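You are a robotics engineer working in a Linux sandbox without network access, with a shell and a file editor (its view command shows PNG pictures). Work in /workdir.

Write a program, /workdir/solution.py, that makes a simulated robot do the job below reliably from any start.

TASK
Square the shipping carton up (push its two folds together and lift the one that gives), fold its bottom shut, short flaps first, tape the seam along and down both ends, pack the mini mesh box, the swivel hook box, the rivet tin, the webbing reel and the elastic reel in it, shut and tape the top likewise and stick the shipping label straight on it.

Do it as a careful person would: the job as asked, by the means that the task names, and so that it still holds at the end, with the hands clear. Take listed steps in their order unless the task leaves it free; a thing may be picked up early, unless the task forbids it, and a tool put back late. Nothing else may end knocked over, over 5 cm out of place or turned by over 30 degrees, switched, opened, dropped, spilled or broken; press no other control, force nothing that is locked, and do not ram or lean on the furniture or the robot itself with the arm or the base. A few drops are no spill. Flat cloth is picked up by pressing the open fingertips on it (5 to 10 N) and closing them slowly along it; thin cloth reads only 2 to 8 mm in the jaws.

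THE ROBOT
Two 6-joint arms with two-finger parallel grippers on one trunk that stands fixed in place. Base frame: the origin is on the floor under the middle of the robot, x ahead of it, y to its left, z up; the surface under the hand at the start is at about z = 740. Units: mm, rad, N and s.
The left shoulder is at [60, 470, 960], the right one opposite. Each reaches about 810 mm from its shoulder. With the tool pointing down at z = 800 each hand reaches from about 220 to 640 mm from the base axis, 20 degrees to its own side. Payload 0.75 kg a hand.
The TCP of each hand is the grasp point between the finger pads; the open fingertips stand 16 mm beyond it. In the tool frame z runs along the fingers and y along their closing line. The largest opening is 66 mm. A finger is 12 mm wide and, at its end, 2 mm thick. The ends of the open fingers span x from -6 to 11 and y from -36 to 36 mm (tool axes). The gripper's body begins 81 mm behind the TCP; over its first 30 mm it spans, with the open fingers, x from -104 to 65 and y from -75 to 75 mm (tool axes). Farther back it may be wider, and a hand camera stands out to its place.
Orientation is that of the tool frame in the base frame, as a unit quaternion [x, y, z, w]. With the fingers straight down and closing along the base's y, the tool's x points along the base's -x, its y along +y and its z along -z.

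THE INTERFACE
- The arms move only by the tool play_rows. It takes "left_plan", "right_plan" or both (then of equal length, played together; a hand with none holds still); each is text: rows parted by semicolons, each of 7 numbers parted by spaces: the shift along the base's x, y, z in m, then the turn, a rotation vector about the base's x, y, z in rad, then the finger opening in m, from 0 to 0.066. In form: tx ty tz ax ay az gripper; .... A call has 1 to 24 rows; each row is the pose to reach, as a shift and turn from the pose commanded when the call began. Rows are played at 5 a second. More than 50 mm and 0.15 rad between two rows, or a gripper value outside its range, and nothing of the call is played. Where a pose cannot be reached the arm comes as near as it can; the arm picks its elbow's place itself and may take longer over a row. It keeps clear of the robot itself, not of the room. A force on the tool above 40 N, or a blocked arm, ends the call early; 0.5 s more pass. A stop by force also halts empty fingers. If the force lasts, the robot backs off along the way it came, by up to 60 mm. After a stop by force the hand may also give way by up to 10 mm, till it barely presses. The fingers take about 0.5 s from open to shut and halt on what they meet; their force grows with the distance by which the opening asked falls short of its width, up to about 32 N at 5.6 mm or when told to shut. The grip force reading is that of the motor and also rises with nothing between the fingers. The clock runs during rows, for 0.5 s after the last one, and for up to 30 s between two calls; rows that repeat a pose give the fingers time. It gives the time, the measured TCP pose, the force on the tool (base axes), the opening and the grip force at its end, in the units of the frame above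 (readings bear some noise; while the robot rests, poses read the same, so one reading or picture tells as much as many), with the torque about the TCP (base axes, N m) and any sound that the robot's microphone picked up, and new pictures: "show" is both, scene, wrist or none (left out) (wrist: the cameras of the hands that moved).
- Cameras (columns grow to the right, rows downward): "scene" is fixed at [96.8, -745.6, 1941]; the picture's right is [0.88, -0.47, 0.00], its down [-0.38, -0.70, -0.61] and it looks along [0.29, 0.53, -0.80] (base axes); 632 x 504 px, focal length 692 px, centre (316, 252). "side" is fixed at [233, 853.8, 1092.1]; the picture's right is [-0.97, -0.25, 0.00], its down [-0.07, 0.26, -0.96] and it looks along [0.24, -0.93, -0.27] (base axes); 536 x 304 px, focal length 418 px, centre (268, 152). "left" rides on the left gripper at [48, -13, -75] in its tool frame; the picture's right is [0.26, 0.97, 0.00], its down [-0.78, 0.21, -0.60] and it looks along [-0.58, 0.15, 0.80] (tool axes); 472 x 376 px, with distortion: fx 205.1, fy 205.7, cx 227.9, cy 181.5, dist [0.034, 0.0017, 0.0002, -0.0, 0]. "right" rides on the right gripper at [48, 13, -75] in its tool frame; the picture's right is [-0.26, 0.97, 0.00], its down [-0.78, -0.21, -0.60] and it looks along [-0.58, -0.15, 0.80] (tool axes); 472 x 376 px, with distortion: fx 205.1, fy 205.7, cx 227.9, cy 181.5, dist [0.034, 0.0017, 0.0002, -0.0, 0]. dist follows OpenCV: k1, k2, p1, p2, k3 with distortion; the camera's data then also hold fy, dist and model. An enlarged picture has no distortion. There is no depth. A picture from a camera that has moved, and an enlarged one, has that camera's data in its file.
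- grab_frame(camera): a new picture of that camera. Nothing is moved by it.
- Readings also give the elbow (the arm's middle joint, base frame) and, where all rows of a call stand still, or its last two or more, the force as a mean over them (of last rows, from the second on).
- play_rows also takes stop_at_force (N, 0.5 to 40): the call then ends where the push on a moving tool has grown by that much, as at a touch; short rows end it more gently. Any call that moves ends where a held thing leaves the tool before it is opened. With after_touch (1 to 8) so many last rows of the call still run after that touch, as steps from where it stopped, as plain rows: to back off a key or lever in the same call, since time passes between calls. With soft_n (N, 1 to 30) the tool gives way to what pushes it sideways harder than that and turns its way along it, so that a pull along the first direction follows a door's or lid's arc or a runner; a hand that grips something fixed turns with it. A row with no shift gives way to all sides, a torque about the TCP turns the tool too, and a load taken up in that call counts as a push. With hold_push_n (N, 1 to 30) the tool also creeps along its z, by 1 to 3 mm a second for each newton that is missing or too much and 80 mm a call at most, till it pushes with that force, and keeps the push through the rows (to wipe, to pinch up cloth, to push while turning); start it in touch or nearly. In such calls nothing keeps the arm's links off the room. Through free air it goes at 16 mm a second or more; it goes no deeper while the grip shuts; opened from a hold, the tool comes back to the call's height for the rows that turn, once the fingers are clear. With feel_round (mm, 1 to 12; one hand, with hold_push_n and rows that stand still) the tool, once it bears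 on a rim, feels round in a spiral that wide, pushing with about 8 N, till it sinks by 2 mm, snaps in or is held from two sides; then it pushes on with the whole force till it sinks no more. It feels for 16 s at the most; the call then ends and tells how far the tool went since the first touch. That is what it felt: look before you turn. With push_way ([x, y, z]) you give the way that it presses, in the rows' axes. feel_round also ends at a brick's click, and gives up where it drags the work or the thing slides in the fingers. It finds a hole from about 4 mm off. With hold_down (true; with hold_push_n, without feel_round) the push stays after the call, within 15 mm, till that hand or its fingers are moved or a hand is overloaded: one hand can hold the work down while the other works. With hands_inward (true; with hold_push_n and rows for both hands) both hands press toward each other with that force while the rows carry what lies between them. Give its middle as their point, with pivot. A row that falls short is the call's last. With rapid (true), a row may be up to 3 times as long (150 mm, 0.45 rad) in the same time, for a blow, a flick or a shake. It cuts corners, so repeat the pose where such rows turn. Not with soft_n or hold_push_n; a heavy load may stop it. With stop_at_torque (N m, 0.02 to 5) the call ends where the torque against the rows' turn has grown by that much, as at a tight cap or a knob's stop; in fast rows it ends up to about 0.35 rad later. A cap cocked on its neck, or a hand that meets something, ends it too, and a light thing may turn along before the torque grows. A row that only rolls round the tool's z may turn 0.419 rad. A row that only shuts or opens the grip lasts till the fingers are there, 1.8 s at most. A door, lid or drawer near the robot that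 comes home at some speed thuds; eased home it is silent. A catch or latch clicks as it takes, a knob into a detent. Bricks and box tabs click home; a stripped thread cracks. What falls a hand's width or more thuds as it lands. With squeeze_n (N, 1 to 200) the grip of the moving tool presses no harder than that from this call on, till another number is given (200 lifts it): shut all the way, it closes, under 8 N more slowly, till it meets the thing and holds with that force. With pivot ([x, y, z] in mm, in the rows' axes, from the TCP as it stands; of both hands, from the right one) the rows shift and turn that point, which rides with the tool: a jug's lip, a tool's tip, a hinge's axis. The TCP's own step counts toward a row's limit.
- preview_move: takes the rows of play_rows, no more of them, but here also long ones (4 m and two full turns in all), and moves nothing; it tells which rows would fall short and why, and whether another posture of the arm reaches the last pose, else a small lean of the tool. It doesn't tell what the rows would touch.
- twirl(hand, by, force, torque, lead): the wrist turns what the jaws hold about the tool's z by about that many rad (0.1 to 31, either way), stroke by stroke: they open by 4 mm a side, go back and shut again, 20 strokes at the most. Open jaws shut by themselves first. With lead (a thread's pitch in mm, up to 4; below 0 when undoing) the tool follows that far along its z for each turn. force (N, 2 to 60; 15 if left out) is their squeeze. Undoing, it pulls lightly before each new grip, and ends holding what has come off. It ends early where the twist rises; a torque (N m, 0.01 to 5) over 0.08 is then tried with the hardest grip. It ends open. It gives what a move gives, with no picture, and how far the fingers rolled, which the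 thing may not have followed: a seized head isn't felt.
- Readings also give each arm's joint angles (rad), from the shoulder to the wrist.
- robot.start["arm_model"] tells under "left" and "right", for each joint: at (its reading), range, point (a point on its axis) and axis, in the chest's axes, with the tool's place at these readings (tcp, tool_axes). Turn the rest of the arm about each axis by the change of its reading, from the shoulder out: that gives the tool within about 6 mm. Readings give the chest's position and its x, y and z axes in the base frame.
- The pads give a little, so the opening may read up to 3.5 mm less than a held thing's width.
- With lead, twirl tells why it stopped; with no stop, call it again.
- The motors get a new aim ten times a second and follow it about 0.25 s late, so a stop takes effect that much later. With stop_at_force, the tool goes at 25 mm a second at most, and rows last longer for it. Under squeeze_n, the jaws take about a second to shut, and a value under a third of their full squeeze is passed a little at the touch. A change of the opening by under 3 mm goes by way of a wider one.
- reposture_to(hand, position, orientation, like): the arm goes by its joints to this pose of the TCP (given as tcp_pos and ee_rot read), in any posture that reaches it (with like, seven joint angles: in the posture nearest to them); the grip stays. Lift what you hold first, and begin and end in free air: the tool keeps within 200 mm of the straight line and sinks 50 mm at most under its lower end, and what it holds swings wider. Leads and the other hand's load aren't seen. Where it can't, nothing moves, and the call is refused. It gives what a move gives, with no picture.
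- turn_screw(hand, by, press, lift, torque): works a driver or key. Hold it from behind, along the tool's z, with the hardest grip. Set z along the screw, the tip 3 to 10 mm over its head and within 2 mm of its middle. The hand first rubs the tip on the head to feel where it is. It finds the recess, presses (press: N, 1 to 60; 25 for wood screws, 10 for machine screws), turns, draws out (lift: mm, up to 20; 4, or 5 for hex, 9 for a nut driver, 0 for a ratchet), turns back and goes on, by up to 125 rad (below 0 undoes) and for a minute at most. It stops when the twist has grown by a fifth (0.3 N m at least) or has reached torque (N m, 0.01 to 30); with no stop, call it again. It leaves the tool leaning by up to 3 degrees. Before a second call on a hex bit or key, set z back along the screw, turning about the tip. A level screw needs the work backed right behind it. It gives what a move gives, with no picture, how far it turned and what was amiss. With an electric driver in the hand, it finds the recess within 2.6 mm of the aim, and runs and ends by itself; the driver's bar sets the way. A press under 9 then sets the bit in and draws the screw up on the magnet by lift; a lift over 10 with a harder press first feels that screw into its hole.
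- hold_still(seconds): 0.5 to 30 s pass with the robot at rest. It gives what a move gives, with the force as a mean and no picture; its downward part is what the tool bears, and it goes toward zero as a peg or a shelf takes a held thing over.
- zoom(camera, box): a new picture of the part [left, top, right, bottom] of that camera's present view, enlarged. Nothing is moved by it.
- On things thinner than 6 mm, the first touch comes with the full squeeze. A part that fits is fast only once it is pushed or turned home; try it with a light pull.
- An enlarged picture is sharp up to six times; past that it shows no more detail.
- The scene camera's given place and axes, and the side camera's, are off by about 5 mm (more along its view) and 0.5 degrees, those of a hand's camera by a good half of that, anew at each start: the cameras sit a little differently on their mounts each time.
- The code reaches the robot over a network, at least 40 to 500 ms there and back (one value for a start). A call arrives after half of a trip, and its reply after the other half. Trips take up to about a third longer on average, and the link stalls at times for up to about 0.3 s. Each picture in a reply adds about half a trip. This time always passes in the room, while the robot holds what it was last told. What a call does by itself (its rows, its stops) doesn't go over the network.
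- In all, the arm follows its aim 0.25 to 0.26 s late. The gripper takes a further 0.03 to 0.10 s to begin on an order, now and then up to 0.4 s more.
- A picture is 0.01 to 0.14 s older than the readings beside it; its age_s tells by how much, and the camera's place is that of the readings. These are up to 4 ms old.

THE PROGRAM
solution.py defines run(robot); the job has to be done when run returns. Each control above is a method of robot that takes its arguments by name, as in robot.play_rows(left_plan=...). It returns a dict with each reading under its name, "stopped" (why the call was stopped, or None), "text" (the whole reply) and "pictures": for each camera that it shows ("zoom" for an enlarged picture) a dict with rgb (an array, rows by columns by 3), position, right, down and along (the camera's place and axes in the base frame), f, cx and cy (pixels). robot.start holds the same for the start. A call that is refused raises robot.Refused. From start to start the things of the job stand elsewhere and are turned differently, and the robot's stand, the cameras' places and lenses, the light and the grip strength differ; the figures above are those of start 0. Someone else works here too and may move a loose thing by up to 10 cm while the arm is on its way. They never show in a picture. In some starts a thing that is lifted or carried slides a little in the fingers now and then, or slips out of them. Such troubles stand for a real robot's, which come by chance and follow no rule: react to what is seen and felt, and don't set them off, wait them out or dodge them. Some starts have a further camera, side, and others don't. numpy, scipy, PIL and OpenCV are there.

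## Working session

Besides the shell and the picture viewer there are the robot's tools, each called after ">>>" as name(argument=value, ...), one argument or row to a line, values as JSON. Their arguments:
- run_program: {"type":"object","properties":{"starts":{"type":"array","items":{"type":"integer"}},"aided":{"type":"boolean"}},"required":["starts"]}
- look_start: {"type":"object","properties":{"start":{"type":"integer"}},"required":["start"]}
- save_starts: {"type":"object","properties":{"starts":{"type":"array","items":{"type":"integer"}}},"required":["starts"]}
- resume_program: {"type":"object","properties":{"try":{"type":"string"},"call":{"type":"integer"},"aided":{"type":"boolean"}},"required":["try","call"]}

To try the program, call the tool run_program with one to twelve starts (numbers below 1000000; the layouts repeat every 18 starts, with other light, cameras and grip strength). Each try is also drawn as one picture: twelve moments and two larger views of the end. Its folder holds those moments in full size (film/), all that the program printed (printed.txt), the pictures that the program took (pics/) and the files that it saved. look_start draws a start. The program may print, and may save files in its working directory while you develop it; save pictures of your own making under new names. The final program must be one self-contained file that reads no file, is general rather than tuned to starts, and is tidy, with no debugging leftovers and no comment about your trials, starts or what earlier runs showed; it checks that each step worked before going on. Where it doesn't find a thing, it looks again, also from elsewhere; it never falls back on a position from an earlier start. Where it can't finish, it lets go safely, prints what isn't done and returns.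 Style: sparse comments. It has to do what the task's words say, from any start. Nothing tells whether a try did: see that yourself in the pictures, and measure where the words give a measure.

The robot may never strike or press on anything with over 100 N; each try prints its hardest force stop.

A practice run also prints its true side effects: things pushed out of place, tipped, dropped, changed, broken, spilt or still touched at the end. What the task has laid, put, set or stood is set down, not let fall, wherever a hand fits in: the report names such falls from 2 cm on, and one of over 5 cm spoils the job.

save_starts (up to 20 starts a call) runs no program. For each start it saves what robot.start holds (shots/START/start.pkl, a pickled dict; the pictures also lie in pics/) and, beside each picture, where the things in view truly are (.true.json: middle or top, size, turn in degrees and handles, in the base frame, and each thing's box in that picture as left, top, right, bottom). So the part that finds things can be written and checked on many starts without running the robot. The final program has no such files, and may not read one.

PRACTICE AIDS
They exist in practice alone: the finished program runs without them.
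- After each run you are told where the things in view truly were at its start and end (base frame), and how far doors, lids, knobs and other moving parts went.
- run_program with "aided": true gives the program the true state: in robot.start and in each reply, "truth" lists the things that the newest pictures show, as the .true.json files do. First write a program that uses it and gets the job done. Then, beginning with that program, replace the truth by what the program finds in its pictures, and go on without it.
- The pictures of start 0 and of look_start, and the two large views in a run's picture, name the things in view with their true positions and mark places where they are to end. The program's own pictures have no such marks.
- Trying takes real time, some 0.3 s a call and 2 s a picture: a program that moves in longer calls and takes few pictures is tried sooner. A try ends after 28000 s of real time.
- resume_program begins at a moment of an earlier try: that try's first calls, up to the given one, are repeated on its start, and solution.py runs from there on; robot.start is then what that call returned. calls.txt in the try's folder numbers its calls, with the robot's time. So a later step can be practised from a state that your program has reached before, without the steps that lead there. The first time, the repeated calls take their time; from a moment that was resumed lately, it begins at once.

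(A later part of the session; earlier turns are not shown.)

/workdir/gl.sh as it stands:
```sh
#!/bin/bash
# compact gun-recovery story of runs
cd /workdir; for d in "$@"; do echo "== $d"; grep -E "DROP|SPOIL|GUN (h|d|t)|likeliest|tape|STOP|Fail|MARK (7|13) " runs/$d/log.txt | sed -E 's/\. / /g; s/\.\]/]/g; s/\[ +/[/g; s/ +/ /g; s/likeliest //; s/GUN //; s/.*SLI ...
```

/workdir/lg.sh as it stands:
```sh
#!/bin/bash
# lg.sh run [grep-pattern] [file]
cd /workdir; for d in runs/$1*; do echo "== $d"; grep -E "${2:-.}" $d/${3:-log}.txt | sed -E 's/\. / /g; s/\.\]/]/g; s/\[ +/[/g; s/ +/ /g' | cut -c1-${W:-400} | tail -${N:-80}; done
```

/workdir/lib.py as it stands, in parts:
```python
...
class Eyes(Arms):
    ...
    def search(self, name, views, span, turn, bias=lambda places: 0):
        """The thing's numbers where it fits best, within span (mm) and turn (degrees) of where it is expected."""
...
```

```bash
cd /workdir; for s in 1 8 9; do N=12 W=160 ./lg.sh 099_start$s "hang_gun:17(4|3[5-9])" trace | head -14; done; ls runs | grep 099
```

```text
== runs/099_start1
== runs/099_start10
== runs/099_start11
== runs/099_start8
== runs/099_start9
099_start0
099_start1
099_start10
099_start11
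099_start2
099_start3
099_start4
099_start5
099_start6
099_start7
099_start8
099_start9
```

```bash
cd /workdir && ./gl.sh 100_start123 100_start125 100_start121 100_start122 100_start126 100_start129; cat runs/100_start123/printed.txt runs/100_start125/printed.txt | head; grep -h GUN runs/100_start12[35]/log.txt | cut -c1-200; grep -h SPOIL -A3 runs/100_start12[16]/log.txt | cut -c1-160; cat dg.py
```

```text
== 100_start123
DROP 498.9 take_gun:1818 [544 -202 883];SLIP 502 take_gun; roll down 0.69 [608 -221] 165; roll down 0.46 [617 -224] 164; topple; hub up 1.04 [667 -151] 144; hang False; tape: flaps open; 1628, in seal /  1667, in fetch_gun /  1795, in take_gun /  1060, in approach /  1027, in seek / lib.Failed: the gun is not to be seen / ;

== 100_start125
DROP 449.1 stroke:1876 [509 -116 904];SLIP 452 stroke; hub up 0.80 [687 -130] 87; hang False; tape: flaps open; 1628, in seal /  1667, in fetch_gun /  1795, in take_gun /  1054, in approach /  476, in swing / lib.Failed: the right hand cannot reach [596 -271 891] / ;

== 100_start121
SPOIL left 0; hub up 1.05 [464 -380] -6; tape[1.0, 1.0, 1.0];MARK 7 t 576.9; hub up 1.06 [467 -382] -6; tape[1.0, 1.0, 1.0];MARK 13 t 1202.2;

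== 100_start122
DROP 556.5 take_gun:1818 [505 -190 872];SLIP 560 take_gun; plate up 0.47 [402 -203] 12; plate up 0.86 [406 -201] 11; hang True; hub up 0.93 [471 -283] 21; tape: flaps open; hub up 0.98 [475 -310] 6; tape[1.0, 1.0, 1.0];MARK 7 t 938.8; hub up 0.99 [476 -303] 9; tape[1.0, 1.0, 1.0];MARK 13 t 1687.7;

== 100_start126
SPOIL left 1; hub up 1.08 [452 -455] -13; tape[1.0, 1.0, 1.0];MARK 7 t 560.2; hub up 1.07 [450 -454] -13; tape[1.0, 1.0, 1.0];MARK 13 t 1166.5;

== 100_start129
DROP 539.5 lay_gun:1922 [537 -371 894];SLIP 542 lay_gun; plate up 0.69 [546 -463] 163; plate up 0.81 [551 -464] 161; hang True; hub up 1.06 [481 -387] 5; tape[0.0, 1.0, 1.0]; hub up 1.06 [477 -406] -6; tape[1.0, 1.0, 1.0];MARK 7 t 823.0; hub up 1.06 [473 -406] -6; tape[0.33, 1.0, 1.0]; hub up 1.06 [478 -407] -6; tape[1.0, 1.0, 1.0];MARK 13 t 1632.3;

Going on, though the right hand cannot reach [ 664. -148.  905.].
Going on, though the right hand cannot reach [ 689. -134.  905.].
   GUN 529.0 gun c[ 507. -322.  972.] h[ 459. -332. 1054.] tilt 79 yaw 1.0 z[804.0, 1140.0]
   GUN topple
   GUN 548.9 gun c[ 507. -322.  972.] h[ 459. -332. 1054.] tilt 79 yaw 1.0 z[804.0, 1140.0]
   GUN hang False
   GUN 460.7 gun c[ 568. -163. 1096.] h[ 555. -153. 1189.] tilt 90 yaw -167.0 z[941.0, 1250.0]
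   GUN hang False
SPOIL left 0
   seek:1025 find tube right 0.87 at[389.  -8.] err[ 2.  -4.1  0. ] -0.5 v[93.] true[93.]
MARK 3 t 200.5 real 157 cpu 14 C[389  -8 742] y-89 t0 W=93 
   see_carton:1382 find carton left+right 0.94 at[354. -13.] err[ 2.2 -4.5  0. ] -0.6 v[-1. -1.  0. -0. -0.  0.] true[-1.  0.  0.  0.  0.  0.]
--
SPOIL left 1
   seek:1025 find tube right 0.93 at[398. -11.] err[-1.3 -1.8  0. ] -0.2 v[93.] true[93.]
MARK 3 t 201.2 real 173 cpu 15 C[398 -11 742] y-90 t0 W=93 
OFF 217.0 [7, 2] False
"""dry test of the gun recovery on many landings"""
from dry import *
import copy
S=int(sys.argv[1]);T=lay.things(S);st=pickle.load(open(f'/workdir/shots/{S}/start.pkl','rb'));r=mock.Mock(st);b=Dry(r);F=lambda t,z=TABLE:flat(*t['centre'][:2],rad(t['yaw']),z)
g=GUN[S]
b.first={'kit':F(T['mini mesh box'])@pose([0,-90,0]),'flat carton':F(T['carton']),'label':F(T['label'],815)@pose(R=Rz(np.pi/2)),'gun':flat(*g[:2],rad(g[2]),769)@pose([141.5,-50.5,0])}
for what,step in b.steps()[:7]: step()
print('home',b.home['gun'][:2,3].round(),'label',b.place('label')[:2,3].round())
K=b.place('carton')
for L in eval(sys.argv[2]):
    print(L);b.lands=[L]
    try: b.return_gun(K)
    except Failed as e: print('FAILED',e,[x.lineno for x in traceback.extract_tb(e.__traceback__)]);b.holding.clear();b.carry('right')
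if len(sys.argv)>3:
    import inspect,textwrap
    src=textwrap.dedent(inspect.getsource(Job.hang_gun));src=src[:src.index('    turn = wrap')]+'''
    turn = wrap(heading(home) - yaw)
    for how in itertools.product((0, 20, -20,-35), (1, -1), (turn, turn - np.copysign(2 * np.pi, turn))):
        way=path(*how);rooms={n:round(min(clearance(apply(T, np.vstack([PALM, FINGER + 25 * Y, -Y * 25 + FINGER * [1, -1, 1]])), box) for T in way[:4])) for n,box in self.obstacles.items() if n not in('gun','table')}
        print(np.round(how,1),round(comfort('right',way),2),round(comfort('right',way[:4]),2),min(rooms.items(),key=lambda x:x[1]),[round(stretch('right',T)) for T in way[:5]],round(max(stretch('right',T) for T in way)))
'''
    d={};exec(src,lib.__dict__,d)
    for lie,x,y,a in eval(sys.argv[3]): print(lie,x,y,a);d['hang_gun'](b,flat(x,y,rad(a))@LIES[lie])
```

```bash
cd /workdir && grep -h -B1 -E "MARK (5|11) " runs/09[3-9]_start*/log.txt runs/100_start*/log.txt | grep see_carton | python3 -c "
import sys,re,collections
c=collections.Counter();d=[]
for l in sys.stdin:
    m=re.search(r'v\[(.*?)\] true\[(.*?)\]',l)
    if m:
        v=[float(x) for x in m[1].split()];t=[float(x) for x in m[2].split()]
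        c[(min(t[1],t[3]))]+=1;d+=[v[1]-t[1],v[3]-t[3]]
print(sorted(c.items()));print(sorted(collections.Counter(d).items()))
"; grep -c STOP runs/09[5-9]_start*/log.txt runs/100_start*/log.txt | grep -v ":0"; sed -n 1,58p src/a_geom.py | head -32; cat src/z_run.py; sed -n '/^class Job/,/def see_carton/p' src/f_carton.py
```

```text
[(80.0, 1), (84.0, 34), (85.0, 7), (86.0, 29), (87.0, 14), (88.0, 1), (89.0, 1), (94.0, 1)]
[(-3.0, 5), (-2.0, 26), (-1.0, 29), (0.0, 56), (1.0, 58), (2.0, 2)]
runs/097_start107/log.txt:1
runs/098_start0/log.txt:1
runs/099_start0/log.txt:3
runs/099_start10/log.txt:1
runs/099_start4/log.txt:2
runs/100_start127/log.txt:4
runs/100_start130/log.txt:2
"""Squares a flat carton, tapes its bottom, packs it, tapes its top and labels it."""
import contextlib
import itertools

import cv2
import numpy as np
from scipy.optimize import least_squares
from scipy.spatial import cKDTree
from scipy.spatial.transform import Rotation

TABLE = 740.
X, Y, Z = np.eye(3)
TIP = np.array([3., 0, 16])
rad, deg = np.radians, np.degrees
norm, inv = np.linalg.norm, np.linalg.inv


class Failed(Exception):
    pass


class Slipped(Failed):
    pass


# ---------------------------------------------------------------- geometry

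def unit(v):
    return np.asarray(v, float) / norm(v)


def rot(v):


def run(robot):
    job = Job(robot)
    steps = job.steps()
    try:
        while steps:
            steps[0][1]()
            del steps[0]
        print('The carton is packed, taped and labelled.')
    except Exception as trouble:
        print('Stopped: %s. Not done: %s.' % (trouble, ', '.join(what for what, _ in steps)))
    for h in SIDE:
            job.leave(h)
class Job(Finder):
    def steps(self):
        return [('finding the things', self.survey), ('making room', self.make_room), ('squaring the carton', self.square),
                ('standing it on end', self.stand), ('folding the short bottom flaps', self.fold_short),
                ('folding the long bottom flaps', self.crack_long), ('taping the bottom', self.seal),
                ('turning the carton over', self.turn_over), ('spreading the long top flaps', self.spread_long),
                ('packing', self.pack), ('folding the short top flaps', self.fold_short),
                ('folding the long top flaps', self.gather_long), ('taping the top', self.seal),
                ('labelling', self.label), ('putting the tray back', self.return_tray)]

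    def survey(self):
        for h in SIDE:
            self.sight_fingers(h, self.robot.start['pictures'][h])
        self.obstacles['unseen'] = pose([500, 0, 0]), [400, 900, 835]
        self.swing('right', self.viewpoint('right', np.array([480, -350, 770]), 10, 70, 440))
        self.discover('kit', 'left', flat(530, 350, 0), 230, 180,
                      [('left', how) for how in ((-75, 50, 300, 40), (60, 50, 300, 0), (-10, 80, 280, -60))])
        self.discover('gun', 'right', flat(550, -420, 0, 769), 200, 60,
                      [('right', how) for how in ((75, 55, 300, -40), (-55, 55, 300, 0), (10, 85, 280, 60))])
        self.discover('label', 'right', flat(660, -370, 0, 815), 160, 60, [('right', (10, 50, 260, 0))])
        self.discover('flat carton', 'left', flat(410, 40, rad(-95)), 170, 40,
                      [('left', (-80, 55, 380, 0)), ('right', (80, 55, 380, 0)), ('right', (50, 65, 400, -50))])
        for camera in self.fixed:
            self.locate('flat carton', [self.view(camera)], 20, 3)
        del self.obstacles['unseen']
        self.home = dict(tray=self.place('kit'))

    def make_room(self):
        """Draws the tray within reach and out of the way, and the flat carton between the hands."""
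        fold = max(apply(self.place('gun'), [-107, 58, 0])[1] + 122, -215)
        corners, items = lattice([-110, -135, 0], [110, 135, 0], 300), np.array([[*p, 0] for p in KIT.values()])

        def fits(T, spare):
            return (apply(T, corners)[:, 1].min() > fold + 440 + spare
                    and norm((apply(T, items) - shoulder('left'))[:, :2], axis=1).max() < 570 - 2 * spare)

        for _ in range(4):
            if fits(self.place('kit'), 0):
                break
            goals = [shift(self.place('kit'), d) for d in sorted(lattice([-300, 0, 0], [0, 250, 0], 10), key=norm)]
            self.slide('kit', next(T for T in goals if fits(T, 20)))
        self.drag_carton(flat(385, fold + 290, -np.pi / 2))

    def rim_grip(self, T, goal):
        """The grip on the tray's rim from which it follows best."""
        way = unit(goal[:3, 3] - T[:3, 3]) @ T[:3, :3]
        grips = [(normal * reach + np.cross(Z, normal) * t, normal) for axis, reach, half in ((X, 108, 105), (Y, 133, 80))
                 for normal in (axis, -axis) for t in np.linspace(-half, half, 9)]
        others = [box for name, box in self.obstacles.items() if 'carton' in name]
        for p, normal in sorted(grips, key=lambda g: abs(np.cross(g[0], way)[2]) + 70 * (g[0] @ way < 0)):
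            if any(clearance(apply(M, [p + Z * 3]), box) < 18 for M in (T, goal) for box in others):
                continue
            options = [tips(p + Z * 3, frame(-Z - .36 * normal, s * normal)) for s in (1, -1)]
            G = max(options, key=lambda G: comfort('left', [up(T @ G, 70), T @ G, goal @ G]))
            path = [up(T @ G, 70), T @ G, goal @ G]
            if comfort('left', path) > .12 and max(stretch('left', M) for M in path) < 570 and all(
                    clearance(apply(M, PALM), box) > 10 for M in path for name, box in self.obstacles.items()):
                return G
        raise Failed('the tray cannot be gripped')

    def slide(self, name, goal):
        def paths(T):
            G = self.rim_grip(T, goal)
            return dict(left=[up(T @ G, 70), T @ G, goal @ G])

        above, start, end = self.approach(name, paths)['left']
        self.go('left', above, 18)
        z = self.feel(dict(left=start))['left'] + 2
        self.go('left', up(start, z), step=6, press=SIDE)
        self.go('left', grip=0, hold=5, squeeze_n=14, press=SIDE)
        self.go('left', up(end, z), step=10, turn=.03, press=SIDE)
        self.go('left', self.tcp('left'), press=SIDE)
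        self.go('left', grip=16, hold=2, squeeze_n=200, press=SIDE)
        self.go('left', back(self.tcp('left'), 70))
        self.expect(name, goal, LOOSE)
        self.seek(name, 'left', span=200, turn=45)

    def drag_carton(self, goal):
        def paths(C):
            stops = [up(C, 110)] + [blend(C, goal, t) for t in (0, .33, .67, 1)] + [up(goal, 110)]
            return {h: easiest(h, [[M @ touch([u, 0, 12], Z, lean(tilt, 90 - 60 * SIDE[h]), SIDE[h] * Y) for M in stops]
                                   for tilt in (10, 20, 0, 30)]) for h, u in (('left', -60), ('right', 230))}

        for _ in range(3):
            if close(self.place('flat carton'), goal, 12, .06):
                return
            ways, down = self.approach('flat carton', paths), dict(fl=-4 * Z, fr=-4 * Z, hold_push_n=4, push_way=[0, 0, -1])
            self.move(**{h: up(way[1], 5) for h, way in ways.items()}, gl=0, gr=0, step=25)
            self.move(hold=6, **down)
            self.move(**{h: [up(T, (self.tcp(h) - way[1])[2, 3]) for T in way[2:5]] for h, way in ways.items()}, step=10, **down)
            self.move(**{h: up(self.tcp(h), 110) for h in SIDE}, fl=0, fr=0)
            self.move(gl=66, gr=66, hold=1)
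            self.expect('flat carton', goal, LOOSE)
            if not self.find('flat carton', [self.view(h) for h in SIDE]):
                self.seek('flat carton', 'right')

    def square(self):
        for height in (6.3, 4.5, 8, 6.3, 3, 9.5):
            if self.open_up(height):
                with contextlib.suppress(Failed):
                    return self.seek('tube', 'right', [(20, 40, 400, 0), *LOOKS[:2]], span=50, turn=15, least=.65)
                self.expect('flat carton', self.place('tube'), LOOSE + [8], [rad(12)])
                self.seek('flat carton', 'right', span=200, turn=25, sweeps=[(6, rad(np.arange(0, 46, 2)))])
                del self.obstacles['tube']
        raise Failed('the carton does not open')

    def open_up(self, height):
        """Pushes the folds together, the right fingertips this far off the table, and lifts the right fold over the left."""
        def resting(h, tilt, u, z=0):
            return corner(h, tilt, u, 10 * np.sin(rad(tilt)) + z)

        ways = self.approach('flat carton', lambda C: {h: [up(C @ resting(h, tilt, u), 90), C @ resting(h, tilt, u)]
                                                       for h, tilt, u in (('left', 20, -130), ('right', 18, 300))})
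        C, sprung = self.place('flat carton'), self.belief['flat carton'][6:].sum()
        end, u = flat(380, -55, -np.pi / 2), C[:3, 0]
        self.move(**{h: up(way[1], 50) for h, way in ways.items()}, gl=0, gr=0)
        table = self.feel({h: way[1] for h, way in ways.items()})

        def stop(C, tilt, z=0):
            return up(C @ resting('left', tilt, -130, z), table['left'])

        def pusher(u, z=0):
            u, z = u - 170 * (1 - np.cos(sprung)), z + max(168 * np.sin(sprung) - 10, 0)
            return up(C @ resting('right', 18, u, height + z), table['right'])

        def ridge(C, angle, tilt):
            return up(C @ corner('right', tilt, 110 + 170 * np.cos(rad(angle)), 4 + 168 * np.sin(rad(angle))), table['right'])

        def pinched(C, angle, tilt, z=0):
            across = C[:3, :3] @ unit([240 + 170 * np.cos(rad(angle)), 0, 168 * np.sin(rad(angle))])
            return dict(left=stop(C, tilt, z), right=ridge(C, angle, 18 + .2 * angle),
                        fl=8.5 * across if z else 8.5 * C[:3, 0] - 4 * Z, fr=-8.5 * across)

        self.move(left=stop(C, 20), right=pusher(300), fl=-4 * Z, step=6)
        self.settle(right=pusher(300), tol=.8)
        self.move(right=pusher(274), step=6, press=SIDE)
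        self.move(right=pusher(280), fl=16 * u - 6 * Z, fr=-16 * u)
        self.move(right=pusher(276, 35), fl=11 * u - 6 * Z, fr=-11 * u, step=6)
        self.move(**together([pinched(C, 30, 24), pinched(C, 45, 28)]), step=12)
        span = apply(self.tcp('right'), TIP) - apply(self.tcp('left'), TIP)
        if not 345 < norm(span) < 403:
            self.move(right=[pusher(285, 40), pusher(290)], fl=4 * u - 4 * Z, fr=-4 * u, step=12)
            self.move(left=stop(C, 20, 3), right=pusher(305), fl=0, fr=0, step=10, press=SIDE)
            self.move(**{h: way[0] for h, way in ways.items()})
            return False
        self.move(**together([pinched(blend(C, end, t), 45, 28, 3) for t in (0, .33, .67, 1)] + [pinched(end, 45, 30)]), step=15)
        self.move(**together([pinched(end, 60, 38), pinched(end, 75, 45), pinched(end, 88, 48)]), step=12)

        def bearing(slant, force):
            return end[:3, :3] @ lean(slant, 180) * force

        self.move(left=stop(end, 48, 3), right=ridge(end, 92, 30), fl=0, fr=bearing(25, 13), press=SIDE)
        self.move(left=[shift(stop(end, 48, 20), 40 * Y), shift(stop(end, 20, 150), 170 * Y)])
        self.move(right=[ridge(end, angle, 20) for angle in (105, 125, 146)], fr=[bearing(20, 10), bearing(10, 7), bearing(0, 6)],
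                  step=12)
        self.wait(10)
        self.move(right=[ridge(end, angle, 20) for angle in (130, 115, 100)] + [end @ corner('right', 20, 130, 210)],
                  fr=[bearing(10, 4), bearing(15, 3), bearing(15, 1), 0 * Z], step=15)
        self.move(right=end @ corner('right', 20, 190, 250))
        del self.obstacles['flat carton']
        self.expect('tube', shift(end, 10 * Y), LOOSE + [8], [np.pi / 2])
        self.mind('tube')
        return True

    def wait(self, seconds):
        self.last = self.robot.hold_still(seconds=seconds)

    def stand(self):
        """Takes the carton by its end walls, turns its bottom up and sets it on the bench."""
        C, angle = self.place('tube'), self.belief['tube'][6]
        first = C @ pose([104 / np.tan(angle), 0, 108])
        upright, last = C @ pose([0, 21, 150]), BOTTOM_UP @ pose([0, 21, -46])

        def holding(M, turn, gap=0):
            out = (122 + min(gap, 16)) * X
            poses = dict(left=M @ pose(R=Rx(rad(90 - turn))) @ touch(-out, -X, lean(75 - turn / 6, 0), Y),
                         right=M @ touch(out, X, lean(60, 180 - 35 * (heading(M) - heading(C))), Y))
            return {h: back(T, max(gap - 16, 0)) for h, T in poses.items()}

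        path = []
        for turn in range(0, 91, 15):
            M = blend(first, upright, turn / 90)
            M[2, 3] = TABLE + 136 * np.sin(rad(turn)) + 108 * np.cos(rad(turn)) + 15
            path.append(holding(M, turn))
        path += [holding(blend(up(upright, 10), up(last, 22), t), 90) for t in (.25, .5, .75, 1)] + [holding(up(last, 13), 90)]
        for h in SIDE:
            self.swing(h, holding(up(first, 90), 0, 45)[h], [holding(first, 0, 22)[h]] + [row[h] for row in path])
        self.move(**holding(first, 0, 22), gl=66, gr=0)
        self.settle(**holding(first, 0, 22))
        self.move(**holding(first, 0, 4), step=10)
        self.clasp([holding(first, 0)], hold=6)
        self.clasp(path, step=20, piece=5)
        self.move(**holding(up(last, 2), 90, 16), fl=0, fr=0, step=5)
        self.move(**holding(up(last, 50), 90, 70))
        del self.obstacles['tube']
        self.bench = BOTTOM_UP
        self.expect('carton', self.bench, LOOSE + [8] * 6, np.zeros(6))
        self.mind('carton')
        self.see_carton()

    def clasp(self, rows, force=5, **options):
        """Moves both hands while they press toward each other."""
        inward = [force * unit(apply(row['right'], TIP) - apply(row['left'], TIP)) for row in rows]
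        self.move(**together(rows), fl=inward, fr=[-f for f in inward], hold_push_n=force, hands_inward=True, **options)

    def see_carton(self, hands=SIDE, **flaps):
```

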